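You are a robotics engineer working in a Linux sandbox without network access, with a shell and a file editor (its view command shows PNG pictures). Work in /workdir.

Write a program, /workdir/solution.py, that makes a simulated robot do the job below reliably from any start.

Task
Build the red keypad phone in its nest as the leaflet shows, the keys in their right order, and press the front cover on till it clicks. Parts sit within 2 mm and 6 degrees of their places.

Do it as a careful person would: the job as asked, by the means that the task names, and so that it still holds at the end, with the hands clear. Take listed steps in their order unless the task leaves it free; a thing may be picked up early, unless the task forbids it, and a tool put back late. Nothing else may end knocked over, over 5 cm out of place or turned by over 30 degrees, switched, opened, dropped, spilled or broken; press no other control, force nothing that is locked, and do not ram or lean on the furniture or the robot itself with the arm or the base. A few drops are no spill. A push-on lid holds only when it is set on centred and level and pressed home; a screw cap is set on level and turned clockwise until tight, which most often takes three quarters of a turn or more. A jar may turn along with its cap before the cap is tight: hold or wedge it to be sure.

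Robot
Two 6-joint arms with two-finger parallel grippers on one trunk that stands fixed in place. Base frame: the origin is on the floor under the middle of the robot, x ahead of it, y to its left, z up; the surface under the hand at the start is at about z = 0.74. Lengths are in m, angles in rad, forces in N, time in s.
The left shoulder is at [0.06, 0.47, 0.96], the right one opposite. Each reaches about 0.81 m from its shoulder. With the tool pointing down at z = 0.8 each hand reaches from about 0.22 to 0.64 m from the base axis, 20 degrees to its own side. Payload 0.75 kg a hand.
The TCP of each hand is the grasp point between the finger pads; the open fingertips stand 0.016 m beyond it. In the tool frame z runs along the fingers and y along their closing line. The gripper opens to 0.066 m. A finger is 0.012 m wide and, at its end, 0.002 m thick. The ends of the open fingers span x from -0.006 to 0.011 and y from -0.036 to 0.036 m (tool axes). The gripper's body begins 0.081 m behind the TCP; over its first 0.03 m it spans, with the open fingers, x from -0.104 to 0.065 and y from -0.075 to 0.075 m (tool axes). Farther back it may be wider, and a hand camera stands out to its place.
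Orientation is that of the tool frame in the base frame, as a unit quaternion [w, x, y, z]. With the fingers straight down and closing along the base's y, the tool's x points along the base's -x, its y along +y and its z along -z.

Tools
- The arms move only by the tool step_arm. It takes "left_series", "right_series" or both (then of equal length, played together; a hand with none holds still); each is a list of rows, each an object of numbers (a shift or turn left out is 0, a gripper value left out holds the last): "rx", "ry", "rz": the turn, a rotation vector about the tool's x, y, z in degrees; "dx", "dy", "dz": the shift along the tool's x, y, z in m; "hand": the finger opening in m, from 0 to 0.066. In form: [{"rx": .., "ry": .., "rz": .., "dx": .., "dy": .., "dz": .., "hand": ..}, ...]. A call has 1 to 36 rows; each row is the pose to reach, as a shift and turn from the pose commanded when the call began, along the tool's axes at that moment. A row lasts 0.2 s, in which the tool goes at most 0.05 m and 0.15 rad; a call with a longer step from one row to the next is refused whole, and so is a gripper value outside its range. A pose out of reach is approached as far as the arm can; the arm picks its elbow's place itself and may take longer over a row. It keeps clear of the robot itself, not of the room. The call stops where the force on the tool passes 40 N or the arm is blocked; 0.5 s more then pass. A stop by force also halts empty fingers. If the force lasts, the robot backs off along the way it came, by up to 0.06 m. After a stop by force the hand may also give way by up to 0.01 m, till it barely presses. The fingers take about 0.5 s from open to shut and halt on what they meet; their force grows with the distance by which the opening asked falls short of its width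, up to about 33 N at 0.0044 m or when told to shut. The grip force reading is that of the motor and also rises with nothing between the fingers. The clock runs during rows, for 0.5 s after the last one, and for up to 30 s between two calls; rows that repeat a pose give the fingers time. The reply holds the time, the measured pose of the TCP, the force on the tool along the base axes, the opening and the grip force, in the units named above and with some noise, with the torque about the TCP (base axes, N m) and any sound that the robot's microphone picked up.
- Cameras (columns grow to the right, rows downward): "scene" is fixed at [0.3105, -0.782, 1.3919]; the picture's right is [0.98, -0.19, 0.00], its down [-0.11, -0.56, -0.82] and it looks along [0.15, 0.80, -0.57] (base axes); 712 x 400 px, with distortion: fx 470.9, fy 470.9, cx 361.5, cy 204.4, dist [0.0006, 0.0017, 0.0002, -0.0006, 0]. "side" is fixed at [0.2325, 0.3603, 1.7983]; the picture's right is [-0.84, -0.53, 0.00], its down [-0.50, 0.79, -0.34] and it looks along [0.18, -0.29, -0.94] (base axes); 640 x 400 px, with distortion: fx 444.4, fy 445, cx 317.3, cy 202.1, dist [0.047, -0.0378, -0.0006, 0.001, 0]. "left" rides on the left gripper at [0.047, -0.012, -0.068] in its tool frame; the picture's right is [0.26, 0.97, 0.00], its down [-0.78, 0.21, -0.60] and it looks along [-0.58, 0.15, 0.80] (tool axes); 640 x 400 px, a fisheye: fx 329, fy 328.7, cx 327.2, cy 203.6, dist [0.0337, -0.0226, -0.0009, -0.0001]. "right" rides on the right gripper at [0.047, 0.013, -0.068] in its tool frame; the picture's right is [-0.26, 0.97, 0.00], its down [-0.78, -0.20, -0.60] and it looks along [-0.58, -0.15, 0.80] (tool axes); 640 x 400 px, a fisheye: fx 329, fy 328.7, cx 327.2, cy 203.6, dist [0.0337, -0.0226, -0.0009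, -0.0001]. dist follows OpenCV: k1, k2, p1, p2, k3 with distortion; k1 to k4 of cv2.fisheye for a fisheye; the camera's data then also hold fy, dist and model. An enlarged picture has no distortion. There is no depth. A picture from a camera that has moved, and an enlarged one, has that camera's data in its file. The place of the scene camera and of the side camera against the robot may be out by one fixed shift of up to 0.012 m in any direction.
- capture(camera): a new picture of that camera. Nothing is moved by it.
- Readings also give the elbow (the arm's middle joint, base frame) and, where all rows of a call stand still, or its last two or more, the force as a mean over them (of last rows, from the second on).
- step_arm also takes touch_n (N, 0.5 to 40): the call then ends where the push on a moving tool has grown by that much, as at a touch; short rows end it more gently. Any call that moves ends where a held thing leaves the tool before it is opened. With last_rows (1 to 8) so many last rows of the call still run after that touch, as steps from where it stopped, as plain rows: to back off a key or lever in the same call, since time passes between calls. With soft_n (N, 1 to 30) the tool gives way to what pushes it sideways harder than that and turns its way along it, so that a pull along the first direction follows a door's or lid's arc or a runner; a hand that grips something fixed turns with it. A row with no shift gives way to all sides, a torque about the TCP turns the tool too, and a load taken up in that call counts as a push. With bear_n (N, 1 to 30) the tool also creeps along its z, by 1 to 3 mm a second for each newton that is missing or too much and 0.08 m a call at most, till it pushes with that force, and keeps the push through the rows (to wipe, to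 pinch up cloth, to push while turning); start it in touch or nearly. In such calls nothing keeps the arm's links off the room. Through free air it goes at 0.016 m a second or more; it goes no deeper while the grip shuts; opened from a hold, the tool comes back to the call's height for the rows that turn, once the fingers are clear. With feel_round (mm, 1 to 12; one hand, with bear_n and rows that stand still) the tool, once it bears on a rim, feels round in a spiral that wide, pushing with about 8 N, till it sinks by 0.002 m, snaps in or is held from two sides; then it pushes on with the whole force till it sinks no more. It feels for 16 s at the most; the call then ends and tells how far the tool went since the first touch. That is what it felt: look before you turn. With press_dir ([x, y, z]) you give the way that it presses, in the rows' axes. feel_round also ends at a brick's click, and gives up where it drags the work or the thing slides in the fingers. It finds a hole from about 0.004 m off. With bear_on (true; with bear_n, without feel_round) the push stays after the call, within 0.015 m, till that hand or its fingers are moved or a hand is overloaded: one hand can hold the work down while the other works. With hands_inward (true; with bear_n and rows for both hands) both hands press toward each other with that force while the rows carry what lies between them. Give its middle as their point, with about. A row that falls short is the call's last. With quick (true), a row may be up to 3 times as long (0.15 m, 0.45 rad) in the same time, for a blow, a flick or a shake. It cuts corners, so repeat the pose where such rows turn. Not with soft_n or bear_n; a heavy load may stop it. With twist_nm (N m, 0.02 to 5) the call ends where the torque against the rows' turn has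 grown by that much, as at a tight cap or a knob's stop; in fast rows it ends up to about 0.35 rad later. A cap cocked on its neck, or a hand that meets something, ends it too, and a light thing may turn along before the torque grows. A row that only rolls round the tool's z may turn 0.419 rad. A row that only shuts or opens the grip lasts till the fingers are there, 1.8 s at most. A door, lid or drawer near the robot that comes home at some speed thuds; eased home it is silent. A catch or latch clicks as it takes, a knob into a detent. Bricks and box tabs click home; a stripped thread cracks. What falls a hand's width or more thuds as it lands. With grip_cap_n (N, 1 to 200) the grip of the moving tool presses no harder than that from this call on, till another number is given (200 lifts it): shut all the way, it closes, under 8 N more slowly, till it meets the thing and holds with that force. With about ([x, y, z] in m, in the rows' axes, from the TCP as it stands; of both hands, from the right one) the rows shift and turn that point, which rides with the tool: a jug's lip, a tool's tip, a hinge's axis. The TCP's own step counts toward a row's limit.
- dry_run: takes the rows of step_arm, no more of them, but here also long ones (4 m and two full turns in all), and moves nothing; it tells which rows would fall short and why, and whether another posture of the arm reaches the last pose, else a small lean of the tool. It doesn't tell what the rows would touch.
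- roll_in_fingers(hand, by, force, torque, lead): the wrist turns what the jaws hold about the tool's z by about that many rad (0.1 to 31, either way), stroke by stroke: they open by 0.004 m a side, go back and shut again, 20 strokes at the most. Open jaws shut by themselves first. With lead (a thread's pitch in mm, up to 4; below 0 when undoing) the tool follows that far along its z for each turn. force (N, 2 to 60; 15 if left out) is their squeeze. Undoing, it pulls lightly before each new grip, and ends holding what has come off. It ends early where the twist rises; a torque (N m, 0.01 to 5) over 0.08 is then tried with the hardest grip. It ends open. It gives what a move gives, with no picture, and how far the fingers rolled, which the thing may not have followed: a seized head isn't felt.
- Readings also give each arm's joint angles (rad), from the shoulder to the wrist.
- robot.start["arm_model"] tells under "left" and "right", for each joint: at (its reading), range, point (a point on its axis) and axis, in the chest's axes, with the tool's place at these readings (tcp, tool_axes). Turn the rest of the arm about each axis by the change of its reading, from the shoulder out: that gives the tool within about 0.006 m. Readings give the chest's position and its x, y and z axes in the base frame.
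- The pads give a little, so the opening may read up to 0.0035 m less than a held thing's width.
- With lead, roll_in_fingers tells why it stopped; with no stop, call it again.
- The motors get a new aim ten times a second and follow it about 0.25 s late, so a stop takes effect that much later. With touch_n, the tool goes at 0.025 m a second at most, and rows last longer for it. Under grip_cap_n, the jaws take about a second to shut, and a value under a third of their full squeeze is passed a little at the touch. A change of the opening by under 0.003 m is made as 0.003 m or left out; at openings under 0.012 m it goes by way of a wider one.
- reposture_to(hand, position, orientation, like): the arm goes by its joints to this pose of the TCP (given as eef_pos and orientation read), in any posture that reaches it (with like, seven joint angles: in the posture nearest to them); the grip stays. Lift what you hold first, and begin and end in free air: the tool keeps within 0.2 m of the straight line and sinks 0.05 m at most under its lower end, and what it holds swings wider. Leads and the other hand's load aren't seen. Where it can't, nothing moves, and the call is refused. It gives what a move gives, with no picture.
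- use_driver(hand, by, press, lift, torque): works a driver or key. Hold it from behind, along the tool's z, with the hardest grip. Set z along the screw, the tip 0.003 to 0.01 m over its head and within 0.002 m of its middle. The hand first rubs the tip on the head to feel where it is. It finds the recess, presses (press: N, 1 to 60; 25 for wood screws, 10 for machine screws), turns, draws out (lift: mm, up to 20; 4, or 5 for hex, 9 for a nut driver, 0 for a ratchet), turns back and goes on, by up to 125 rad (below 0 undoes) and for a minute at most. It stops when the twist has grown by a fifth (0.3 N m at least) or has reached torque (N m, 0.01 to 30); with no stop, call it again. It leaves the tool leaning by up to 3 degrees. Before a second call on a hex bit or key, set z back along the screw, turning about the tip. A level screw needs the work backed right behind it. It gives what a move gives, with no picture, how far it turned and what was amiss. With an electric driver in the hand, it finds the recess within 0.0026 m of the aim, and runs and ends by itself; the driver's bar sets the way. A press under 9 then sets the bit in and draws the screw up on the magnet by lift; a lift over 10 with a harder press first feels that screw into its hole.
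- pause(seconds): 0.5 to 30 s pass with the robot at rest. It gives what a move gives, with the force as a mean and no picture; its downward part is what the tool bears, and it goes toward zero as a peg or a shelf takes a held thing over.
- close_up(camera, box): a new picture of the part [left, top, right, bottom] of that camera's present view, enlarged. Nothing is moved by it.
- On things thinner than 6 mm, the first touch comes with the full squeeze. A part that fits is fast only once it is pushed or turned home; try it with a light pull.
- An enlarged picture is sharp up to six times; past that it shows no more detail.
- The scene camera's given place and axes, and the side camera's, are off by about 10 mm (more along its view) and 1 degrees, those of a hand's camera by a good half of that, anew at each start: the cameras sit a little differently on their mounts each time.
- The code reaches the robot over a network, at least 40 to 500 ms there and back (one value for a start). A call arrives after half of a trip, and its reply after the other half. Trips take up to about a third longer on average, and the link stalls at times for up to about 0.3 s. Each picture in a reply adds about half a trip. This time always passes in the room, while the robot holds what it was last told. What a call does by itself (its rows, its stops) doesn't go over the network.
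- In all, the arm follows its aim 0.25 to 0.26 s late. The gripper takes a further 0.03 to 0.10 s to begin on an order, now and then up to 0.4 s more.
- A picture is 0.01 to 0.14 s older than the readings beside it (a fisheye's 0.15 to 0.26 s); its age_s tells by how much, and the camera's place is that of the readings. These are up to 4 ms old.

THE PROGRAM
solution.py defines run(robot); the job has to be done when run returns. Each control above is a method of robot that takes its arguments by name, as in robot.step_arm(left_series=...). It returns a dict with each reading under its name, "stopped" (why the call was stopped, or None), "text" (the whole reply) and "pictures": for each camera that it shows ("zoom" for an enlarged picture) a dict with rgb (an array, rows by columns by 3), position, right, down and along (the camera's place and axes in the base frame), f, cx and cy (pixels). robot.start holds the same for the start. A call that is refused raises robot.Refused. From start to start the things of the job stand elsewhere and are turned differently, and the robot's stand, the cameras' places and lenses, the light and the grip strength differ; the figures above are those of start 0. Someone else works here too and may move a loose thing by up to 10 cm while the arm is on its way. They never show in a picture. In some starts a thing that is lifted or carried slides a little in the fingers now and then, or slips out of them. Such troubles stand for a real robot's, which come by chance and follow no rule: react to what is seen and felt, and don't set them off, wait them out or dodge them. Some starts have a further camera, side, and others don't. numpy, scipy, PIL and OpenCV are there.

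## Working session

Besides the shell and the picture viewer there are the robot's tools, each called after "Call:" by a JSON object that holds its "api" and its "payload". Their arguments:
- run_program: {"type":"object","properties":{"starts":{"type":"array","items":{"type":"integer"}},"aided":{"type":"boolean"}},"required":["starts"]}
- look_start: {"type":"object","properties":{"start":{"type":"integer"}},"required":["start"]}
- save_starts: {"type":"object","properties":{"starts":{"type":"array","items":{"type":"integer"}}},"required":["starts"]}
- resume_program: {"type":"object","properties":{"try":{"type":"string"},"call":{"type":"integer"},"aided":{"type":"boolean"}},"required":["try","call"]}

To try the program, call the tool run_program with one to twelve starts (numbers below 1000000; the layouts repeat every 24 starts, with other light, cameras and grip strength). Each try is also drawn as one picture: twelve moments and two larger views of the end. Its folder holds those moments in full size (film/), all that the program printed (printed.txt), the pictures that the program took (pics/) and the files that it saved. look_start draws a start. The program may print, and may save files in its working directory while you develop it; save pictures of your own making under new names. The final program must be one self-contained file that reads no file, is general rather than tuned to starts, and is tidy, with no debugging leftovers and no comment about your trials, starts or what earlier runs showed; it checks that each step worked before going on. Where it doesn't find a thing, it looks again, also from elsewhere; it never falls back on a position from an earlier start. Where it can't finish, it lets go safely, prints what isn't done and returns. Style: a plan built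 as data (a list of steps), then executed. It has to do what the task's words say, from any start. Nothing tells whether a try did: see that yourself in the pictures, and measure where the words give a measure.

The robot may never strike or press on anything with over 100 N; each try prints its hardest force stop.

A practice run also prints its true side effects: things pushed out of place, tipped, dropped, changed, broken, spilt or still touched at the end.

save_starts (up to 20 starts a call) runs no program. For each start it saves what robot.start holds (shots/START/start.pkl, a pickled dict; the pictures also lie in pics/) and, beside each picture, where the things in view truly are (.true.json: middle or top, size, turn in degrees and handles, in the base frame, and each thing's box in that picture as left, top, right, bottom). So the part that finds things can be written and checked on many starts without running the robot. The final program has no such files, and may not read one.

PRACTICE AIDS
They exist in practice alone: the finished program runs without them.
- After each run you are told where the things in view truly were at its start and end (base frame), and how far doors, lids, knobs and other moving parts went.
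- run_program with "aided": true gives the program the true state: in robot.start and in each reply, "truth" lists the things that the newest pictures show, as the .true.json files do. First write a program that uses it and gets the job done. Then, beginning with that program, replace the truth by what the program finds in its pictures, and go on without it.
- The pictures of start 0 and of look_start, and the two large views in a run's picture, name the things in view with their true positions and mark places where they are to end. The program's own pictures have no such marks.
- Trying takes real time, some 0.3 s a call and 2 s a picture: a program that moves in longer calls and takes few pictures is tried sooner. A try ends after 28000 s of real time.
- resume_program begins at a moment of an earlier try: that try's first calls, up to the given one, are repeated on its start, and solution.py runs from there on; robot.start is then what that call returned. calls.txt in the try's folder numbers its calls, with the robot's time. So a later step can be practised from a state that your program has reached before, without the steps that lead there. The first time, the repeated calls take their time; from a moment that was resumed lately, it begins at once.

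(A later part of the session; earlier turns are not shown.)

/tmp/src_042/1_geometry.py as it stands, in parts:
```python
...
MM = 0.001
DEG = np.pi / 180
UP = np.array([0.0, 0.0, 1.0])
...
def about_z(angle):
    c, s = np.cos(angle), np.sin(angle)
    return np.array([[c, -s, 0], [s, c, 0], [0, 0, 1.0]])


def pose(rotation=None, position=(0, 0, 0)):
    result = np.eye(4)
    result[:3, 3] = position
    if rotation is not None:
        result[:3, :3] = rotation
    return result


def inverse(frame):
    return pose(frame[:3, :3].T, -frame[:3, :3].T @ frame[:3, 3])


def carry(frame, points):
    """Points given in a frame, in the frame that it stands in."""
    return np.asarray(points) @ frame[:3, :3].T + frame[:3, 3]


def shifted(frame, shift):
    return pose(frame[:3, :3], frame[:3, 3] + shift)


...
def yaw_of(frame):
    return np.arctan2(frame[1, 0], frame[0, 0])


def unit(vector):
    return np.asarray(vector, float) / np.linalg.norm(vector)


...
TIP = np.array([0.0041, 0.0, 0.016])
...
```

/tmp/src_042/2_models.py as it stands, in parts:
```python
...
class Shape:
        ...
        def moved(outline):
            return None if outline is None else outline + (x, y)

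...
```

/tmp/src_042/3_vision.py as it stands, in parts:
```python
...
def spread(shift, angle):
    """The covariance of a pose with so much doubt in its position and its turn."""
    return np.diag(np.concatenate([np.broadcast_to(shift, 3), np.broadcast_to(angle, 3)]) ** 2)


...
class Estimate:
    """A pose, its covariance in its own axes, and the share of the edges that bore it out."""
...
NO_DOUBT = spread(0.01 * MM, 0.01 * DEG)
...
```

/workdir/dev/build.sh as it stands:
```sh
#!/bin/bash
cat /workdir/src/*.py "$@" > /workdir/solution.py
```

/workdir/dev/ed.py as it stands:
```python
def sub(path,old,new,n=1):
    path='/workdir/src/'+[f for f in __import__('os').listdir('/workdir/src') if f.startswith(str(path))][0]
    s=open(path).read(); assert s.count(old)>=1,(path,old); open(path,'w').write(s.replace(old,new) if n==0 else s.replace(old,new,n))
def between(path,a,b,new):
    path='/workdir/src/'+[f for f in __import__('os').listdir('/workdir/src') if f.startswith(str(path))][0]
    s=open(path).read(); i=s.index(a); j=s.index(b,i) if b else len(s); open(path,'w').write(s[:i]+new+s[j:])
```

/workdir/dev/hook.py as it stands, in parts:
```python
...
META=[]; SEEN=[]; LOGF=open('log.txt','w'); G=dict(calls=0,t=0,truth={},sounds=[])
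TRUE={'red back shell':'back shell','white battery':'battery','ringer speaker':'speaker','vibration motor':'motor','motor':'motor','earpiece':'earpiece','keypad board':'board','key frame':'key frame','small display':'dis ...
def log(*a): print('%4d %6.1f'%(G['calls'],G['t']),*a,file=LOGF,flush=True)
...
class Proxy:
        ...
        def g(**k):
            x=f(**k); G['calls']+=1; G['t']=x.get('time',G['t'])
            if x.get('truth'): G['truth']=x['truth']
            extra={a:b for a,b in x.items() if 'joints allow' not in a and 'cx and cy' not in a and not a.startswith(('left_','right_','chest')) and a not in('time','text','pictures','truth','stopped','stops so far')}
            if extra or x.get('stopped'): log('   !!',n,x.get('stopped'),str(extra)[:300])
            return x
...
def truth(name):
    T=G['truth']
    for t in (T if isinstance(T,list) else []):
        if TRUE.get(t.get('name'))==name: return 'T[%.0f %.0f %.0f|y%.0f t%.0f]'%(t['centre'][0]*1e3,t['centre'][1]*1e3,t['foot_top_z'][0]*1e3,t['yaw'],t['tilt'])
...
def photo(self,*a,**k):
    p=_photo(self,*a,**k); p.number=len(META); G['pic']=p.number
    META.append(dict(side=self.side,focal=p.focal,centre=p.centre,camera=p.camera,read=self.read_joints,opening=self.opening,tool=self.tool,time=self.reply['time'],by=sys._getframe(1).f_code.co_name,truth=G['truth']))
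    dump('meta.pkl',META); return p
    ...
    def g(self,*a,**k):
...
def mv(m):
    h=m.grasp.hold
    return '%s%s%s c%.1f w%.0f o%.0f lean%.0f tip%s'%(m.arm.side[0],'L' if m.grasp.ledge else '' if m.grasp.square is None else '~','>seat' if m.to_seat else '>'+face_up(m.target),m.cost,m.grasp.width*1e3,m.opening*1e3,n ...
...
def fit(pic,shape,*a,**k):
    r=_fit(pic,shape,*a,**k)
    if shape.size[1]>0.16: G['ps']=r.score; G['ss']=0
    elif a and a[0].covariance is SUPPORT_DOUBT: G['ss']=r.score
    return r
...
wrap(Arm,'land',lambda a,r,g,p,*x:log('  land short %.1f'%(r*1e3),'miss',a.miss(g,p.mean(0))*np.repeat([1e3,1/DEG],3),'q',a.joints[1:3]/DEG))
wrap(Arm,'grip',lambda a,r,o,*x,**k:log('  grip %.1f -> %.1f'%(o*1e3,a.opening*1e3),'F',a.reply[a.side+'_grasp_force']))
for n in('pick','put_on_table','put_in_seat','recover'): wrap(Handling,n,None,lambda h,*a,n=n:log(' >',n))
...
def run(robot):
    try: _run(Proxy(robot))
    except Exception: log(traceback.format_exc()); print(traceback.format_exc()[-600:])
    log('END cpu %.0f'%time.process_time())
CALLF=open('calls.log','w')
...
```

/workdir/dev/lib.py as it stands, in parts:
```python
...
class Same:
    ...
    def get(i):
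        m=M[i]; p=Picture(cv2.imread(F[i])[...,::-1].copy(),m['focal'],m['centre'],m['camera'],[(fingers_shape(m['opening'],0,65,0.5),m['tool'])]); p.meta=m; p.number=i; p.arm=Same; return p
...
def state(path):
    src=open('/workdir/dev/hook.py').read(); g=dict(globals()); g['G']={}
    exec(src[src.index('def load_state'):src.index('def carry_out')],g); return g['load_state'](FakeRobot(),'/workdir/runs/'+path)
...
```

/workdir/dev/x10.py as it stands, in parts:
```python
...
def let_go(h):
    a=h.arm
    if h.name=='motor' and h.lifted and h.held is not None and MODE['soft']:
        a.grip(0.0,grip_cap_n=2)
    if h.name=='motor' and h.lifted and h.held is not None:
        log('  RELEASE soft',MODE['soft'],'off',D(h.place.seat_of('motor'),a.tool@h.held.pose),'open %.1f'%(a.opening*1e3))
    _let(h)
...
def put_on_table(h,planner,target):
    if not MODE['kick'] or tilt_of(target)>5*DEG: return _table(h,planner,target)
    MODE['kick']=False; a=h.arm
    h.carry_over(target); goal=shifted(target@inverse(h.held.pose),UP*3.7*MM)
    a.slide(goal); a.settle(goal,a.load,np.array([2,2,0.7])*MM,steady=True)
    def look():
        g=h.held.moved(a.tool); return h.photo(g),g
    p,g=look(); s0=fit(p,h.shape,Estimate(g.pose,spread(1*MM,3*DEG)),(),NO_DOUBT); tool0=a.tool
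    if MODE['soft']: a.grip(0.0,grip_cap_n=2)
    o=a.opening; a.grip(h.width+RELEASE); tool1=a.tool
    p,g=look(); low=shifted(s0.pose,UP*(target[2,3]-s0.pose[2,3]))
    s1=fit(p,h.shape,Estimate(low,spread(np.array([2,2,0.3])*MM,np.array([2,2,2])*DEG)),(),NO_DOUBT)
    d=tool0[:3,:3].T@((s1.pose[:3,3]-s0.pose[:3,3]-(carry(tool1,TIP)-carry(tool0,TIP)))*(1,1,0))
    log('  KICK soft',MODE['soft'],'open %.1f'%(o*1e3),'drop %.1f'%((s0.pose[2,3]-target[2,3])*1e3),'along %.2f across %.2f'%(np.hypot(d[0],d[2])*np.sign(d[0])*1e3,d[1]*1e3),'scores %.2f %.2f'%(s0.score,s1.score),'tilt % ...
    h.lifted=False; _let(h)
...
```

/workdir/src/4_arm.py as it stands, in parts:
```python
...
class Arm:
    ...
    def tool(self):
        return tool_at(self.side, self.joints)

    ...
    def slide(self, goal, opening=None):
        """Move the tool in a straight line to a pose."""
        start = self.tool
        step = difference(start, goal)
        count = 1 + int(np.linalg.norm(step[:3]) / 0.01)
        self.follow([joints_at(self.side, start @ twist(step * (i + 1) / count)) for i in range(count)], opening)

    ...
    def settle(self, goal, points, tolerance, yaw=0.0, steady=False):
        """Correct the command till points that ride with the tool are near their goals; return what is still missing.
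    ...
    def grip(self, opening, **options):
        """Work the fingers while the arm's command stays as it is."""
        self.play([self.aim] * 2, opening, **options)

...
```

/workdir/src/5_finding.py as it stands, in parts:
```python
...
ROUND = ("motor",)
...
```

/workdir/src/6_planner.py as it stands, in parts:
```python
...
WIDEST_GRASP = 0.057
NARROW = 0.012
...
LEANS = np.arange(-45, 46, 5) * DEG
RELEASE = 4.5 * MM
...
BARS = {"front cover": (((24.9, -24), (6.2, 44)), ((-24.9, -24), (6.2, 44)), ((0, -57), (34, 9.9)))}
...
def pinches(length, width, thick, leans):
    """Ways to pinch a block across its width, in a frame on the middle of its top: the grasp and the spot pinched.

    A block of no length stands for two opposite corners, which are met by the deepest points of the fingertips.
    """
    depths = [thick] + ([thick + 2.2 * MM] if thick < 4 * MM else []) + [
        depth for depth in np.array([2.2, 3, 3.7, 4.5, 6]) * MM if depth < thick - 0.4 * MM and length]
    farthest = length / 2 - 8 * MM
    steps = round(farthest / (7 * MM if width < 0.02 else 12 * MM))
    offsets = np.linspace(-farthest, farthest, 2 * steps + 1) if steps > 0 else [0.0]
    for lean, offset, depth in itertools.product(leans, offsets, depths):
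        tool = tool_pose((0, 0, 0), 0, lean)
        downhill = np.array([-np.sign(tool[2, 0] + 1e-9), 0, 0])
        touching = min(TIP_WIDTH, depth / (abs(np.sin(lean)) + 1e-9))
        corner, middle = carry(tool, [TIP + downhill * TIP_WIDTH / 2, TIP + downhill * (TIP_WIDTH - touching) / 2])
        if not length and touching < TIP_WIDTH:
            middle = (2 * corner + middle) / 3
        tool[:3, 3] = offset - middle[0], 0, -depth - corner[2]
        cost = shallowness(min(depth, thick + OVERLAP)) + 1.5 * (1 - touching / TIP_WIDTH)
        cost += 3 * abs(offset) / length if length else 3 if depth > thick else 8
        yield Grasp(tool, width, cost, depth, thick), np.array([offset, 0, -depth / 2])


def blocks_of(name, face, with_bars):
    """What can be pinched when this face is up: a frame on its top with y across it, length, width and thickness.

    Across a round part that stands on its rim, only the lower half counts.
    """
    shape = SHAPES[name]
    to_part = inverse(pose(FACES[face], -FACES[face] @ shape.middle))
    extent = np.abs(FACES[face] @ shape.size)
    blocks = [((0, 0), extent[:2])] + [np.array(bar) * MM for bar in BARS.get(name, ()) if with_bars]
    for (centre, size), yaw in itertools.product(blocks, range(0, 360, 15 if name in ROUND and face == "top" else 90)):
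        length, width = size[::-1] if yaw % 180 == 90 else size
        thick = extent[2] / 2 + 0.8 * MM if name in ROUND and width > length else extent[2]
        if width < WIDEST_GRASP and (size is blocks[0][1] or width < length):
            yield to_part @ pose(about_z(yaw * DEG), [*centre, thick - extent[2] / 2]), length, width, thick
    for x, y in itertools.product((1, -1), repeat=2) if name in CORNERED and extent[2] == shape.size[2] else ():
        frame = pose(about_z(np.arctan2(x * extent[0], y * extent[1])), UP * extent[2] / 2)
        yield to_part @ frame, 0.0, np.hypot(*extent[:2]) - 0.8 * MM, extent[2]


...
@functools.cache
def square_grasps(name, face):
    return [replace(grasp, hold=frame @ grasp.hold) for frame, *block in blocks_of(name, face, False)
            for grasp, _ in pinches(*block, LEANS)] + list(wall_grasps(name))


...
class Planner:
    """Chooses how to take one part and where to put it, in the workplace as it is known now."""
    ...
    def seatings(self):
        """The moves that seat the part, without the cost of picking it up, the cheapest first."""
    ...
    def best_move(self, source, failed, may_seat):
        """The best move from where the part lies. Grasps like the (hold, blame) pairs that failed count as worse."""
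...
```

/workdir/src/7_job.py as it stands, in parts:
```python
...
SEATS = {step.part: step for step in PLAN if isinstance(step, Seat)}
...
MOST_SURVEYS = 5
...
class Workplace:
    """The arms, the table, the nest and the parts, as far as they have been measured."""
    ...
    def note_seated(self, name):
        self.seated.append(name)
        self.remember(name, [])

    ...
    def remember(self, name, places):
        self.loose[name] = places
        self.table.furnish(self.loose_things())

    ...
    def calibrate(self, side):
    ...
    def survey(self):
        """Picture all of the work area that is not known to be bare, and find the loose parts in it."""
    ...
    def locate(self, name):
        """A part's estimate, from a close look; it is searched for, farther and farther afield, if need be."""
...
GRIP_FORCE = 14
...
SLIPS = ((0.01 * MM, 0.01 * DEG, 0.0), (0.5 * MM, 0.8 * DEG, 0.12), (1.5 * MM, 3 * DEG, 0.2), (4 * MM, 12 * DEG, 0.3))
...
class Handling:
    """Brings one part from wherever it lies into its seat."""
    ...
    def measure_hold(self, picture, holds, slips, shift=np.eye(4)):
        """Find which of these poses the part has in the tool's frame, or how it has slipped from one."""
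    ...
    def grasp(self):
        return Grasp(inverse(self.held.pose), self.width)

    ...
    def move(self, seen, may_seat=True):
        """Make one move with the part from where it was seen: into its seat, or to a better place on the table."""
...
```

```bash
cd /workdir; cat src/3_vision.py
```

```text
# ---------------------------------------------------------------- fitting shapes to pictures

OVERSAMPLE = 2
NEAREST = 0.004
HIDDEN = 1
PROFILE = 5
REACH = 4
PROFILE_WEIGHTS = np.exp(-0.5 * (np.arange(-PROFILE, PROFILE + 1) / 2.2) ** 2).astype(np.float32)


class Picture:
    """A pinhole picture, the pose of its camera and the shapes that hide a part of it."""

    def __init__(self, rgb, focal, centre, camera, hiding=()):
        self.rgb, self.focal, self.centre, self.camera, self.hiding = rgb, focal, centre, camera, hiding
        self.size = np.array(rgb.shape[1::-1])
        self.hues = None

    def move(self, frame):
        self.camera, self.hiding = frame @ self.camera, [(shape, frame @ place) for shape, place in self.hiding]

    def project(self, seen):
        """The pixels of points given in the camera's frame."""
        return seen[..., :2] / np.maximum(seen[..., 2:], NEAREST) * self.focal + self.centre

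    def pixels(self, points):
        return self.project(carry(inverse(self.camera), points))

    def shows(self, pixels, margin=0):
        return ((pixels >= margin) & (pixels <= self.size - 1 - margin)).all(axis=-1)

    def scale_at(self, point):
        """Pixels per metre at a point."""
        return self.focal / max(carry(inverse(self.camera), point)[2], NEAREST)

    def cut_out(self, points, reduction):
        """The part of the picture about these points, made smaller."""
        pixels, margin = self.pixels(points), 20 * reduction
        low = np.clip(pixels.min(axis=0) - margin, 0, self.size - 2 * reduction).astype(int)
        high = np.clip(pixels.max(axis=0) + margin, low + 2 * reduction, self.size).astype(int)
        size = (high - low) // reduction
        high = low + size * reduction
        rgb = cv2.resize(self.rgb[low[1]:high[1], low[0]:high[0]], tuple(size), interpolation=cv2.INTER_AREA)
        return Picture(cv2.GaussianBlur(rgb.astype(np.float32), (0, 0), 0.6), self.focal / reduction,
                       (self.centre - low + 0.5) / reduction - 0.5, self.camera, self.hiding)


def normals_of(quads):
    normals = np.cross(quads[:, 1] - quads[:, 0], quads[:, 3] - quads[:, 0])
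    return normals / (np.linalg.norm(normals, axis=1, keepdims=True) + 1e-18)


def facing(quads, eye):
    return ((eye - quads[:, 0]) * normals_of(quads)).sum(axis=1) > 0


def in_front(loop):
    """What is left of a loop of points before the camera."""
    if loop[:, 2].min() >= NEAREST:
        return loop
    kept = []
    for a, b in zip(loop, np.roll(loop, -1, 0)):
        if a[2] >= NEAREST:
            kept.append(a)
        if (a[2] >= NEAREST) != (b[2] >= NEAREST):
            kept.append(a + (b - a) * (NEAREST - a[2]) / (b[2] - a[2]))
    return np.reshape(kept, (-1, 3))


def paint(canvas, picture, shape, place, first, plain=False):
    """Paint the numbers of a shape's faces from far to near: two for each slab, for light and for shade."""
    seen = inverse(picture.camera) @ place
    eye = inverse(seen)[:3, 3]

    def grid(points):
        return np.round(np.clip((picture.project(points) + 0.5) * OVERSAMPLE - 0.5, -3e4, 3e4) * 16).astype(np.int32)

    def loops_of(rings):
        return [loop for loop in (grid(in_front(carry(seen, ring))) for ring in rings) if len(loop)]

    faces = []
    for index, (slab, (under, over)) in enumerate(zip(shape.slabs, shape.caps)):
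        if eye[2] > slab.top * MM:
            faces.append((slab.top * MM - eye[2], index, 2 * index + (place[2, 2] < 0.5), loops_of(over)))
        elif eye[2] < slab.bottom * MM < slab.top * MM:
            faces.append((eye[2] - slab.bottom * MM, -index, 2 * index + (place[2, 2] > -0.5), loops_of(under)))
    front = facing(shape.pieces, eye)
    pieces = shape.pieces[front]
    numbers = 2 * shape.piece_slab[front] + (normals_of(pieces) @ place[2, :3] < 0.75)
    away, quads = (pieces.mean(axis=1) - eye).round(7), carry(seen, pieces)
    faces += [(-abs(step[2]), -np.hypot(step[0], step[1]), number, loops_of([piece]) if near else [drawn])
              for step, number, piece, drawn, near in zip(away, numbers, pieces, grid(quads),
                                                          quads[..., 2].min(axis=1) < NEAREST)]
    for _, _, number, loops in sorted(faces, key=lambda face: face[:2]):
        if loops:
            cv2.fillPoly(canvas, loops, int(first if plain else first + number), cv2.LINE_8, 4)


def render(picture, scene):
    """The face numbers that (shape, pose) pairs give, their colours, and the last shape's first number."""
    canvas = np.zeros(picture.size[::-1] * OVERSAMPLE, np.uint16)
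    colours, first = [np.array([COLOURS["mat"], COLOURS["dark"]], np.float32)], 0
    for shape, place in scene:
        first = sum(map(len, colours))
        paint(canvas, picture, shape, place, first)
        colours.append(shape.colours)
    for shape, place in picture.hiding:
        paint(canvas, picture, shape, place, HIDDEN, plain=True)
    return canvas, np.vstack(colours), first


def face_at(canvas, pixels):
    index = np.round((pixels + 0.5) * OVERSAMPLE - 0.5).astype(int)
    return canvas[np.clip(index[..., 1], 0, canvas.shape[0] - 1),
                  np.clip(index[..., 0], 0, canvas.shape[1] - 1)].astype(int)


def edge_points(picture, shape, place, canvas, first):
    """Points along the visible edges: in the shape, in the picture, their normals and their trust."""
    seen = inverse(picture.camera) @ place
    eye, walls = inverse(seen)[:3, 3], shape.walls
    tall = walls[:, 3, 2] > walls[:, 0, 2]
    front = facing(walls, eye)
    starts = np.vstack([walls[:, 3], walls[:, 0], walls[:, 0]])
    ends = np.vstack([walls[:, 2], walls[:, 1], walls[:, 3]])
    trust = np.tile(shape.wall_trust, 3) * np.concatenate([
        front | (eye[2] > walls[:, 3, 2]), tall & (front | (eye[2] < walls[:, 0, 2])),
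        tall & (front != front[shape.previous_wall])])
    seen_starts, seen_ends = carry(seen, starts), carry(seen, ends)
    lines = picture.project(seen_ends) - picture.project(seen_starts)
    lengths = np.linalg.norm(lines, axis=1)
    usable = np.minimum(lengths, 1500) * (trust > 0) * (np.minimum(seen_starts[:, 2], seen_ends[:, 2]) > 0.01)
    run = np.cumsum(usable)
    spacing = np.clip(run[-1] / 600, 2.5, 7)
    marks = np.arange(spacing / 2, run[-1], spacing)
    edge = np.searchsorted(run, marks)
    points = ends[edge] + (starts[edge] - ends[edge]) * ((run[edge] - marks) / usable[edge])[:, None]
    pixels = picture.project(carry(seen, points))
    normals = lines[edge, ::-1] * (1, -1) / lengths[edge, None]
    faces = face_at(canvas, pixels[:, None] + normals[:, None] * np.array([-1, 1, -3.5, 3.5])[:, None])
    own = (faces[:, :2] - first) // 2 == np.tile(shape.wall_slab, 3)[edge, None]
    keep = (faces[:, 0] != faces[:, 1]) & own.any(axis=1) & (faces != HIDDEN).all(axis=1) & picture.shows(pixels, 4)
    return points[keep], pixels[keep], normals[keep], trust[edge][keep] * spacing / 6


@dataclass
class Edges:
    """Points of a shape, each with the line in the picture on which it was found."""
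    points: np.ndarray
    normals: np.ndarray
    offsets: np.ndarray
    weights: np.ndarray
    sought: float

    def misses(self, picture, place):
        """How many pixels each point is off its line, and how that changes with a twist of the shape."""
        seen = inverse(picture.camera) @ place
        points = carry(seen, self.points)
        inward = -(self.normals * points[:, :2]).sum(axis=1) / points[:, 2]
        slopes = np.column_stack([self.normals, inward]) * (picture.focal / points[:, 2:]) @ seen[:3, :3]
        return ((self.normals * picture.project(points)).sum(axis=1) - self.offsets,
                np.hstack([slopes, np.cross(self.points, slopes)]))


def find_edges(picture, shape, place, behind):
    """Search across each edge for the change of colour that the rendering has there."""
    canvas, colours, first = render(picture, [*behind, (shape, place)])
    points, pixels, normals, trust = edge_points(picture, shape, place, canvas, first)
    if len(points) < 8:
        return None

    def across(steps):
        return pixels[:, None] + normals[:, None] * steps[:, None]

    wanted = colours[face_at(canvas, across(np.arange(-4 * (PROFILE + 3), 4 * (PROFILE + 3) + 1) / 4))]
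    wanted = cv2.GaussianBlur(wanted, (0, 1), sigmaX=3.6, sigmaY=0.01)[:, ::4]
    wanted = (wanted[:, 2:] - wanted[:, :-2])[:, 2:-2]
    line, along = across(np.arange(-PROFILE - REACH - 1, PROFILE + REACH + 2)), normals[:, None, ::-1] * (-1, 1)
    found = sum(cv2.remap(picture.rgb, (line + step * along).astype(np.float32), None, cv2.INTER_LINEAR,
                          borderMode=cv2.BORDER_REPLICATE) for step in (-1.3, 0, 1.3)) / 3
    found = np.lib.stride_tricks.sliding_window_view(found[:, 2:] - found[:, :-2], 2 * PROFILE + 1, axis=1)
    strength = np.einsum("nkc,nkc,k->n", wanted, wanted, PROFILE_WEIGHTS)[:, None] + 1e-6
    likeness = np.einsum("ndck,nkc->nd", found, wanted * PROFILE_WEIGHTS[:, None]) / np.sqrt(
        strength * (np.einsum("ndck,ndck,k->nd", found, found, PROFILE_WEIGHTS) + 60 + 0.02 * strength))
    steps = np.arange(-REACH, REACH + 1)
    best = np.argmax((likeness - 0.12 * (steps / REACH) ** 2)[:, 1:-1], axis=1) + 1
    before, peak, after = (likeness[np.arange(len(best)), best + k] for k in (-1, 0, 1))
    shift = steps[best] + np.clip(0.5 * (before - after) / np.minimum(before - 2 * peak + after, -1e-6), -1, 1)
    sought = trust * np.clip(np.sqrt(strength[:, 0]) / 60, 0, 1)
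    sure = np.clip((peak - 0.45) / 0.35, 0, 1) * (peak >= np.maximum(before, after) - 0.03)
    return Edges(points, normals, (normals * pixels).sum(axis=1) + shift, sought * sure, sought.sum())


def spread(shift, angle):
    """The covariance of a pose with so much doubt in its position and its turn."""
    return np.diag(np.concatenate([np.broadcast_to(shift, 3), np.broadcast_to(angle, 3)]) ** 2)


@dataclass
class Estimate:
    """A pose, its covariance in its own axes, and the share of the edges that bore it out."""
    pose: np.ndarray
    covariance: np.ndarray
    score: float = 0.0

    def moved(self, frame):
        return Estimate(frame @ self.pose, self.covariance, self.score)

    def loosened(self, shift, angle):
        return Estimate(self.pose, self.covariance + spread(shift, angle), self.score)


def fused(first, second):
    """Two independent estimates of one pose, taken together."""
    gain = first.covariance @ np.linalg.inv(first.covariance + second.covariance)
    return Estimate(first.pose @ twist(gain @ difference(first.pose, second.pose)),
                    first.covariance - gain @ first.covariance, min(first.score, second.score))


CAMERA_DOUBT = spread(0.25 * MM, 0.15 * DEG)
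NO_DOUBT = spread(0.01 * MM, 0.01 * DEG)
FINEST_SCALE = 4 / MM


def reductions_for(picture, shape, guess, finest):
    """From the coarsest picture that the guess needs down to the finest."""
    scale = picture.scale_at(carry(guess.pose, shape.middle))
    doubt = np.sqrt(np.diag(guess.covariance))
    blur = (doubt[:3].max() + doubt[3:].max() * shape.radius * 0.5) * scale
    coarsest = min(blur / 1.5, np.sort(shape.size)[1] * scale / 7)
    levels = [level for level in (16, 11, 8, 5, 3, 2, 1) if finest < level <= coarsest]
    return levels + [finest, finest]


def fit(picture, shape, guess, behind=(), camera_doubt=CAMERA_DOUBT, finest=1, start=None):
    """What is known of a shape's pose once this picture is added to the guess."""
    start = start or guess
    place = start.pose
    finest = max(finest, int(picture.scale_at(carry(place, shape.middle)) / FINEST_SCALE))
    pull = np.linalg.inv(guess.covariance + camera_doubt)
    for reduction in reductions_for(picture, shape, start, finest):
        part = picture.cut_out(carry(place, shape.walls.reshape(-1, 3)), reduction)
        edges = find_edges(part, shape, place, behind)
        if edges is None and reduction == finest:
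            return Estimate(guess.pose, guess.covariance)
        if edges is None:
            continue
        for tolerance in (2.0, 2.0, 1.2, 1.0, 0.8):
            misses, slopes = edges.misses(part, place)
            weights = edges.weights / (1 + (misses / tolerance) ** 2) ** 2
            information = slopes.T @ (slopes * weights[:, None])
            gradient = slopes.T @ (weights * misses)
            last = place
            place = place @ twist(-np.linalg.solve(information + pull, gradient + pull @ difference(guess.pose, place)))
    score = (edges.weights * np.exp(-0.5 * misses ** 2)).sum() / max(edges.sought, 8.0)
    ray = unit(carry(inverse(place), picture.camera[:3, 3]))
    depth_doubt = picture.focal / picture.scale_at(place[:3, 3]) * 0.08 * MM / shape.radius
    doubt = camera_doubt + np.pad(np.outer(ray, ray) * depth_doubt ** 2, (0, 3))
    damping = np.linalg.inv(np.eye(6) + information @ doubt)
    prior = np.linalg.inv(guess.covariance)
    covariance = np.linalg.inv(damping @ information + prior)
    step = -covariance @ (damping @ gradient + prior @ difference(guess.pose, last))
    return Estimate(last @ twist(step), covariance, score)


# ---------------------------------------------------------------- searching pictures for shapes

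HUES = {"mat": (-0.46, -0.245), "white": (-0.01, 0.02), "red": (0.52, 0.26), "green": (-0.42, 0.06),
        "blue": (-0.21, -0.47), "yellow": (0.12, 0.42), "dark": (-0.07, -0.06)}
MAT, WHITE, DARK = (list(HUES).index(name) for name in ("mat", "white", "dark"))
INK = len(HUES)
FACES = {"top": np.eye(3), "near side": about_x(-np.pi / 2), "far side": about_x(np.pi / 2), "foot": about_x(np.pi)}
CHANCE = np.random.default_rng(1)


def hue_of(rgb):
    """The number of the nearest hue, for colours as they are in neutral light."""
    rgb = np.asarray(rgb, np.float32)
    light = rgb.max(axis=-1)
    red = (rgb[..., 0] - rgb[..., 1]) / (light + 30)
    yellow = ((rgb[..., 0] + rgb[..., 1]) / 2 - rgb[..., 2]) / (light + 30)
    hue = np.argmin([(red - a) ** 2 + (yellow - b) ** 2 for a, b in HUES.values()], axis=0)
    return np.where((hue == WHITE) | (hue == DARK), np.where(light > 112, WHITE, DARK),
                    np.where(light < 45, DARK, hue)).astype(np.uint8)


HUE_TABLE = hue_of(np.moveaxis(np.mgrid[2:256:4, 2:256:4, 2:256:4], 0, -1))


def hues_in(picture):
    """The hue of each pixel, with the light judged by the colour of the mat."""
    if picture.hues is None:
        red, green, blue = sample = picture.rgb[::4, ::4].reshape(-1, 3).T.astype(float)
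        mat = (green > 1.5 * red) & (blue > 1.5 * red) & (np.abs(green - blue) < 0.2 * green) & (green > 60)
        gain = np.array(COLOURS["mat"]) / np.median(sample[:, mat], axis=1) if mat.mean() > 0.02 else np.ones(3)
        rgb = cv2.GaussianBlur(picture.rgb, (3, 3), 0.6) * gain.astype(np.float32)
        picture.hues = HUE_TABLE[tuple(np.moveaxis(np.minimum(rgb, 255).astype(np.uint8) // 4, -1, 0))]
    return picture.hues


def hidden_in(picture):
    return render(picture, [])[0][::OVERSAMPLE, ::OVERSAMPLE] == HIDDEN


def familiar_in(picture, scene):
    """The pixels that have the hue which these (shape, pose) pairs give them."""
    canvas, colours, _ = render(picture, scene)
    canvas = canvas[::OVERSAMPLE, ::OVERSAMPLE]
    return (canvas > HIDDEN) & (hue_of(colours)[canvas] == hues_in(picture))


def with_ink(hues, rgb, scale):
    """The hues, with a spot of ink for each small dark mark that white encloses."""
    light, hues = np.uint8(rgb[..., 0]), hues.copy()
    brightest = cv2.dilate(light, np.ones((int(4 * MM * scale) | 1,) * 2, np.uint8))
    stats = cv2.connectedComponentsWithStats(np.uint8((light < 0.7 * brightest) | (brightest < 100)), connectivity=4)[2]
    for left, top, width, height, _ in stats[1:]:
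        if 1.7 * MM < max(width, height) / scale < 7.5 * MM:
            cv2.circle(hues, (int(left + width // 2), int(top + height // 2)), int(3.2 * MM * scale), INK, -1)
    return hues


def hue_shares(hues, reduction):
    """How much of each hue there is about each pixel of a smaller picture."""
    return np.array([cv2.GaussianBlur(cv2.resize((hues == hue).astype(np.float32), None, fx=1 / reduction,
                                                 fy=1 / reduction, interpolation=cv2.INTER_AREA), (0, 0), 1.1)
                     for hue in range(INK + 1)])


@functools.cache
def probes_of(shape, face):
    """Points on a face of the shape and round it, in groups by the hue to expect, with that hue's share."""
    extent = np.abs(FACES[face] @ shape.size)
    grain = float(np.clip(shape.radius / 14, 0.55 * MM, 3 * MM))
    count = 4 * (int(extent[:2].max() / grain) + 12)
    to_face = pose(FACES[face], -FACES[face] @ shape.middle - UP * extent[2] / 2)
    view = Picture(np.zeros((count, count, 3)), 4 / grain, np.full(2, (count - 1) / 2), pose(about_x(np.pi), UP))
    canvas, colours, _ = render(view, [(shape, to_face)])
    hues = hue_of(colours)[canvas]
    hues = with_ink(hues, colours[canvas], 4 * OVERSAMPLE / grain) if shape.lettered else hues
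    shares = hue_shares(hues, 4 * OVERSAMPLE)
    x, y = (np.mgrid[:count // 4, :count // 4][::-1] - (count / 4 - 1) / 2) * grain * np.array([1, -1])[:, None, None]
    outside = np.maximum(np.abs(x) - extent[0] / 2, np.abs(y) - extent[1] / 2) / grain
    groups = []
    for hue, share in enumerate(shares):
        chosen = (outside > 1.5) & (outside < 3) if hue == MAT else share > max(0.6 * share.max(), 0.12)
        points = np.column_stack([x[chosen], y[chosen], np.zeros(chosen.sum())])
        if len(points):
            order = [0]
            while len(order) < min(len(points), 20):
                order.append(np.linalg.norm(points[:, None] - points[order], axis=2).min(axis=1).argmax())
            groups.append((hue, points[order], share[chosen][order], share[outside < 0].sum()))
    return to_face, grain, groups


def search(picture, shape, face, height, allowed=None, count=3, behind=()):
    """The likeliest poses of a shape that lies on a surface at about this height, with this face up.

    What the known things behind it account for counts less as the shape, and more as its surroundings.
    """
    to_face, grain, groups = probes_of(shape, face)
    level, eye = height - carry(to_face, shape.corners)[:, 2].min(), picture.camera[:3, 3]
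    aim = picture.camera[:3, :3] @ np.append((picture.size / 2 - picture.centre) / picture.focal, 1)
    middle = eye + aim * (level - eye[2]) / min(aim[2], -0.3)
    reduction = max(picture.scale_at(middle) * grain, 1.0)
    hues = with_ink(hues_in(picture), picture.rgb, picture.scale_at(middle)) if shape.lettered else hues_in(picture)
    shares = hue_shares(hues, reduction)
    unseen, familiar = (cv2.resize(np.float32(mask), shares.shape[:0:-1], interpolation=cv2.INTER_AREA)
                        for mask in (hidden_in(picture), familiar_in(picture, behind)))
    shares[:INK] *= 1 - 0.55 * familiar
    shares[MAT] = 0.4 + 0.6 * np.minimum(shares[MAT] + familiar, 1)
    shares = np.pad(shares * (1 - unseen), ((0, 0), (1, 1), (1, 1)))
    unseen = np.pad(unseen, 1, constant_values=1)
    to_camera = inverse(picture.camera)

    def cells(seen):
        index = np.clip((picture.project(seen) + 0.5) / reduction + 1, 0, np.array(unseen.shape[::-1]) - 1)
        return index[..., 1].astype(np.int32) * unseen.shape[1] + index[..., 0].astype(np.int32)

    def scores(rotations, positions, probes):
        rotations = (to_camera[:3, :3] @ rotations).astype(np.float32).transpose(0, 2, 1)
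        positions = carry(to_camera, positions).astype(np.float32)[:, None]
        total = 1.0
        for hue, points, wanted, _ in groups:
            index = cells(points[:probes].astype(np.float32) @ rotations + positions)
            met = np.minimum(shares[hue].take(index) / wanted[:probes], 1) + 0.45 * unseen.take(index)
            total = total * (0.03 + np.minimum(met, 1).mean(axis=1))
        return total ** (1 / len(groups))

    reach = 1.6 * (eye[2] - level)
    grid = np.mgrid[-reach:reach:1.5 * grain, -reach:reach:1.5 * grain].reshape(2, -1).T
    spots = np.column_stack([grid + middle[:2], np.full(len(grid), level)])
    spots = spots[picture.shows(picture.pixels(spots)) & (np.linalg.norm(grid, axis=1) <= reach)]
    spots = spots[allowed(spots)] if allowed else spots
    window = (int(2 * shape.radius / grain) | 1,) * 2
    for hue, _, _, amount in groups[1:]:
        possible = shares[hue] + 0.2 * unseen * min(amount / window[0] ** 2, 1)
        around = cv2.boxFilter(possible, -1, window, normalize=False)
        spots = spots[around.take(cells(carry(to_camera, spots))) > 0.25 * amount]
    if not len(spots):
        return []
    turns = np.array([about_z(yaw) for yaw in np.arange(0, 360, 12) * DEG])
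    table = np.array([scores(rotation[None], spots, 7) for rotation in turns])
    best = np.argsort(-table, axis=None)[:150 * count]
    best = best[table.take(best) > 0.45]
    rotations, positions = turns[best // len(spots)], spots[best % len(spots)]
    found = []
    while len(found) < 2 * count and len(positions):
        rotation, position = rotations[0], positions[0]
        apart = np.linalg.norm(positions - position, axis=1) > 4 * grain
        apart |= np.abs(rotations[:, :, 0] @ rotation[:, 0]) < 0.85
        rotations, positions = rotations[apart], positions[apart]
        found.append(polish(scores, rotation, position, grain, eye))
    found.sort(key=lambda candidate: -candidate[0])
    doubt = spread(np.array([grain, grain, 6 * MM]), np.array([15, 15, 7]) * DEG)
    doubt = np.kron(np.eye(2), FACES[face].T) @ doubt @ np.kron(np.eye(2), FACES[face])
    return [Estimate(place @ to_face, doubt, score) for score, place in found[:count]]


def polish(scores, rotation, position, grain, eye):
    """Improve a rough pose by trying others about it, tilted ones too."""
    change = np.zeros(6)
    steps = np.array([grain, grain, 0.02, 14 * DEG, 14 * DEG, 6 * DEG])
    for _ in range(4):
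        tries = change + CHANCE.normal(size=(160, 6)) * steps
        tries[:, 2] = np.clip(tries[:, 2], -0.03, 0.1)
        rotations = Rotation.from_rotvec(tries[:, 3:]).as_matrix() @ rotation
        positions = position + tries[:, :3] * (1, 1, 0) + (eye - position) * tries[:, 2:3]
        results = scores(rotations, positions, None) * (1 - 0.15 * (tries[:, 3:5] ** 2).sum(axis=1))
        order = np.argsort(-results)
        change, steps = tries[order[:12]].mean(axis=0), 0.5 * steps + 0.4 * tries[order[:12]].std(axis=0)
    return float(results[order[0]]), pose(turn(change[3:]) @ rotation, position + change[:3] * (1, 1, 0)
                                          + (eye - position) * change[2])


def turned_round(estimate, shape):
    """The same estimate with the shape's ends exchanged, about its axis that is nearest to upright."""
    half_turn = np.diag(np.where(np.arange(3) == np.abs(estimate.pose[2, :3]).argmax(), 1.0, -1.0))
    return Estimate(estimate.pose @ turned_about(shape.middle, half_turn), estimate.covariance)


def likeness(picture, shape, place):
    """How well the colours within a shape's outline go with its rendering, from -1 to 1."""
    reduction = max(int(picture.scale_at(place[:3, 3]) * shape.radius / 90), 1)
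    part = picture.cut_out(carry(place, shape.corners), reduction)
    canvas, colours, first = render(part, [(shape, place)])
    drawn = cv2.GaussianBlur(cv2.resize(colours[canvas], tuple(part.size), interpolation=cv2.INTER_AREA), (0, 0), 0.9)
    within = cv2.erode(np.uint8(canvas >= first), np.ones((5, 5), np.uint8))[::OVERSAMPLE, ::OVERSAMPLE] > 0
    if within.sum() < 12:
        return 0.0
    drawn, shown = drawn[within] - drawn[within].mean(axis=0), part.rgb[within] - part.rgb[within].mean(axis=0)
    return float((drawn * shown).sum() / np.sqrt((drawn ** 2 + 4).sum() * (shown ** 2 + 4).sum()))


def standing_out(picture, shape, place):
    """How far the hues within a shape's outline are its own, and those round it are others."""
    canvas, colours, first = render(picture, [(shape, place)])
    canvas, hues = canvas[::OVERSAMPLE, ::OVERSAMPLE], hues_in(picture)
    own = canvas >= first
    distance = cv2.distanceTransform(np.uint8(~own), cv2.DIST_L2, 3) / picture.scale_at(place[:3, 3])
    around = (distance > 0.7 * MM) & (distance < 2.5 * MM) & (canvas != HIDDEN)
    if not own.any() or not around.any():
        return 0.0
    expected = hue_of(colours)[canvas[own]]
    return float((hues[own] == expected).mean() * (hues[around] != np.bincount(expected).argmax()).mean())


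def recognise(picture, shapes, guess, behind=()):
    """Which of these shapes of one size lies near the guess, and which way round: its key and its estimate."""
    first = next(iter(shapes.values()))
    rough = int(np.clip(picture.scale_at(guess.pose[:3, 3]) * first.radius / 70, 1, 3))
    best = max((fit(picture, first, way, behind, finest=rough) for way in (guess, turned_round(guess, first))),
               key=lambda estimate: estimate.score)
    for _ in range(2):
        tests = (likeness,) if tilt_of(best.pose) < 50 * DEG else (likeness, standing_out)
        key, way = max(itertools.product(shapes, (best, turned_round(best, first))),
                       key=lambda choice: sum(test(picture, shapes[choice[0]], choice[1].pose) for test in tests))
        best = fit(picture, shapes[key], Estimate(way.pose, guess.covariance), behind,
                   start=way.loosened(0.7 * MM, 2 * DEG))
        if best.score < 0.25:
            break
    return key, best
```

```bash
cd /workdir/dev; cp -r ../src /tmp/src_043; python - <<'E'
from ed import *
sub(6,'''    A block of no length stands for two opposite corners, which are met by the deepest points of the fingertips.
''','''    A block of no length stands for opposite corners or a disc, which the deepest points of the fingertips have to meet.
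''')
sub(6,'''if depth < thick - 0.4 * MM and length]''','''if depth < thick - 0.4 * MM]''')
sub(6,'''        cost += 3 * abs(offset) / length if length else 3 if depth > thick else 8
''','''        cost += 3 * abs(offset) / length if length else (width > NARROW) * (3 if depth > thick else 8)
''')
sub(6,'''        if width < WIDEST_GRASP and (size is blocks[0][1] or width < length):
            yield to_part @ pose(about_z(yaw * DEG), [*centre, thick - extent[2] / 2]), length, width, thick
''','''        if width < WIDEST_GRASP and (size is blocks[0][1] or width < length):
            frame = pose(about_z(yaw * DEG), [*centre, thick - extent[2] / 2])
            yield to_part @ frame, 0.0 if is_disc else length, width, thick
''')
sub(6,'''    blocks = [((0, 0), extent[:2])] + [np.array(bar) * MM for bar in BARS.get(name, ()) if with_bars]
    for (centre, size), yaw in itertools.product(blocks, range(0, 360, 15 if name in ROUND and face == "top" else 90)):
''','''    blocks = [((0, 0), extent[:2])] + [np.array(bar) * MM for bar in BARS.get(name, ()) if with_bars]
    is_disc = name in ROUND and face in ("top", "foot")
    for (centre, size), yaw in itertools.product(blocks, range(0, 360, 15 if is_disc else 90)):
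''')
E
grep -n "def display_shape" -A6 ../src/2_models.py
cat > x11.py <<'E'
LUCK=np.random.default_rng(int.from_bytes(os.urandom(4),'little')); MODE={}
MOVES_PER_PART=99; MOST_SURVEYS=2
def put_in_seat(h,planner,target):
    a=h.arm; up=a.tool@h.held.pose
    goal=shifted(a.tool,UP*(MODE['z']+2.5*MM-up[2,3]))
    a.slide(shifted(goal,UP*3*MM)); a.settle(goal,a.load,np.array([3,3,0.7])*MM,steady=True)
    p=h.photo(h.held.moved(a.tool)); h.measure_hold(p,[h.held.pose],SLIPS); s0=h.held.moved(a.tool); tool0=a.tool; t0=truth('motor')
    tip=carry(inverse(h.held.pose),TIP); lean=np.arcsin(inverse(h.held.pose)[2,0]); xdir=unit(inverse(h.held.pose)[:3,0]*(1,1,0))
    ov=5-(tip[2]-(tip@xdir)*np.tan(lean))*1e3
    o=a.opening; F=a.reply[a.side+'_grasp_force']; a.grip(h.width+RELEASE); tool1=a.tool
    p=h.photo(s0); low=shifted(s0.pose,UP*(MODE['z']-s0.pose[2,3])); low=pose(about_z(yaw_of(low)),low[:3,3])
    s1=max((fit(p,h.shape,Estimate(low,spread(np.array([d,d,0.3])*MM,np.array([2,2,2])*DEG)),(),NO_DOUBT) for d in(1.5,4)),key=lambda e:e.score)
    d=tool0[:3,:3].T@((s1.pose[:3,3]-s0.pose[:3,3])*(1,1,0))
    log('  KICK',MODE['new'],MODE['F'],'F %.1f open %.1f lean %.0f ov %.1f'%(F,o*1e3,lean/DEG,ov),'drop %.1f'%((s0.pose[2,3]-MODE['z'])*1e3),'along %.2f across %.2f'%(np.hypot(d[0],d[2])*np.sign(d[0])*1e3,d[1]*1e3),'scores %.2f %.2f'%(s0.score,s1.score),'pic',G['pic'],a.side,t0,truth('motor'))
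    h.lifted=False; h.let_go()
    MODE['seen']=s1 if s1.score>0.7 else None
    if MODE['seen']: h.place.remember('motor',[s1])
Handling.put_in_seat=put_in_seat
def run(robot):
    global GRIP_FORCE
    robot=Proxy(robot)
    try:
        w=Workplace(robot)
        for s in w.arms: w.calibrate(s)
        w.survey(); w.note_seated('back shell'); w.loose['back shell']=[]
        h=Handling(w,SEATS['motor']); h.move(w.locate('motor'),False); t0=G['t']
        new={f:square_grasps('motor',f) for f in('top',)}['top']
        b=blocks_of
        old=[replace(g,hold=fr@g.hold) for fr,l,wd,th in blocks_of('motor','top',False) for g,_ in pinches(0.01,wd,th,LEANS)]
        sq=square_grasps
        while G['t']<t0+480:
            MODE['new']=bool(LUCK.random()<0.55); MODE['F']=GRIP_FORCE=int(LUCK.choice([14,7,4]))
            globals()['square_grasps']=lambda n,f:(new if MODE['new'] else old) if f=='top' else sq(n,f)
            seen=MODE.pop('seen',None) or w.locate('motor'); MODE['z']=seen.pose[2,3]; w.blamed['motor'][:]=w.blamed['motor'][:1]
            log('===== motor',MODE['new'],MODE['F']); Handling(w,SEATS['motor']).move(seen)
    except Trouble as e: log('RESULT',e)
    except Exception: log(traceback.format_exc()); print(traceback.format_exc()[-600:])
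    log('END cpu %.0f'%time.process_time())
E
./build.sh hook.py x11.py; cat p9.py
```

```text
190:def display_shape():
191-    return Shape((42, 34, 3.5), [
192-        Slab("white", 0, 3.5, rect(41.75, 33.75, radius=0.6)),
193-        print_on("navy", 3.5, span(-19.35, 19.35, -10.85, 15.4)),
194-        print_on("yellow", 3.5, span(-8.45, 8.45, -16.45, -12.3))])
195-
196-
from lib import *
src=open('hook.py').read(); exec(src[src.index('def mv(m)'):src.index('def cal_after')])
w=state('040_start40/state_4.pkl'); S=pickle.load(open('/workdir/runs/040_start40/seen.pkl','rb'))
q=[q for j,n,q in S if n=='board'][-1]; print(P(q))
for yaw in (-53,-20,10,40,-90,-120):
  p=pose(about_z(yaw*DEG),q[:3,3]); w.remember('board',[Estimate(p,SEATED_DOUBT)])
  t=time.time(); m=Planner(w,SEATS['board']).best_move(p,[],True); print(yaw,mv(m) if m.arm else None,'%.0f s'%(time.time()-t),flush=True)
w=state('040_start36/state_1.pkl'); S=pickle.load(open('/workdir/runs/040_start36/seen.pkl','rb'))
q=[q for j,n,q in S if n=='motor' and j==58][0]
for yaw in range(0,360,40):
  p=pose(about_z(yaw*DEG)@q[:3,:3],(0,0,0)); p[:3,3]=carry(q,SHAPES['motor'].middle)-p[:3,:3]@SHAPES['motor'].middle
  e=on_a_face('motor',Estimate(p,SEATED_DOUBT)); w.remember('motor',[e])
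  t=time.time(); m=Planner(w,SEATS['motor']).best_move(e.pose,[],True); print(yaw,face_up(e.pose),mv(m) if m.arm else None,'%.0f s'%(time.time()-t),flush=True)
```

```bash
cd /workdir/dev; python - <<'E'
from ed import *
sub(6,'''    depths = [thick] + ([thick + 2.2 * MM] if thick < 4 * MM else []) + [
        depth for depth in np.array([2.2, 3, 3.7, 4.5, 6]) * MM if depth < thick - 0.4 * MM]''','''    by_corners = not length and width > NARROW
    depths = [thick] + ([thick + 2.2 * MM] if thick < 4 * MM else []) + [
        depth for depth in np.array([2.2, 3, 3.7, 4.5, 6]) * MM if depth < thick - 0.4 * MM and not by_corners]''')
sub(6,'''(width > NARROW) * (3 if depth > thick else 8)''','''by_corners * (3 if depth > thick else 8)''')
E
./build.sh hook.py x11.py; export OMP_NUM_THREADS=1 OPENBLAS_NUM_THREADS=1; cat > p10.py <<'E'
from lib import *
src=open('hook.py').read(); exec(src[src.index('def mv(m)'):src.index('def cal_after')])
for r in ('040_start36','040_start37','040_start38','040_start39'):
    w=state(r+'/state_1.pkl'); pl=Planner(w,SEATS['motor']); m=pl.best_move(w.loose['motor'][0].pose,[],True); print(mv(m),'depth',m.grasp.depth*1e3)
    print('  ',[(m.arm.side[0],round(m.cost,1),round(m.grasp.depth*1e3,1),round(np.degrees(np.arcsin(m.grasp.hold[2,0])))) for m in pl.seatings[:6]])
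E
python p10.py
```

```text
l>seat c21.9 w10 o20 lean35 tip[3.27 0.88 4.87] tool tilt 38 [573.3 5.6 751.9|y-90.6 t8.5] depth 3.0
   [('l', np.float64(5.9), np.float64(3.0), 40), ('l', np.float64(5.9), np.float64(3.0), 40), ('l', np.float64(6.0), np.float64(3.7), 40), ('l', np.float64(6.0), np.float64(3.0), 40), ('l', np.float64(6.1), np.float64(3.7), 40), ('l', np.float64(6.2), np.float64(3.7), 40)]
l>seat c10.3 w10 o20 lean30 tip[3.2  1.85 5.3 ] tool tilt 30 [570.8 62.4 749.5|y-90.0 t0.1] depth 2.2
   [('l', np.float64(4.6), np.float64(3.7), 25), ('l', np.float64(4.7), np.float64(3.7), 30), ('l', np.float64(4.7), np.float64(3.0), 30), ('l', np.float64(4.8), np.float64(3.0), 30), ('l', np.float64(4.8), np.float64(3.7), 30), ('l', np.float64(4.9), np.float64(3.0), 30)]
l>seat c20.7 w10 o20 lean40 tip[2.94 1.7  6.01] tool tilt 40 [569.1 16.9 753.0|y-89.8 t0.1] depth 2.2
   [('l', np.float64(5.3), np.float64(3.0), 35), ('l', np.float64(5.4), np.float64(3.7), 35), ('l', np.float64(5.6), np.float64(3.0), 35), ('l', np.float64(5.6), np.float64(3.0), 40), ('l', np.float64(5.6), np.float64(3.0), 35), ('l', np.float64(5.7), np.float64(3.0), 40)]
l>seat c22.6 w10 o20 lean35 tip[3.45 0.92 5.67] tool tilt 36 [565.3 12.3 754.2|y-90.0 t4.6] depth 2.2
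   [('l', np.float64(5.3), np.float64(3.0), 35), ('l', np.float64(5.5), np.float64(3.7), 35), ('l', np.float64(5.6), np.float64(3.0), 40), ('l', np.float64(5.6), np.float64(3.0), 35), ('l', np.float64(5.6), np.float64(3.0), 35), ('l', np.float64(5.6), np.float64(3.0), 40)]
```

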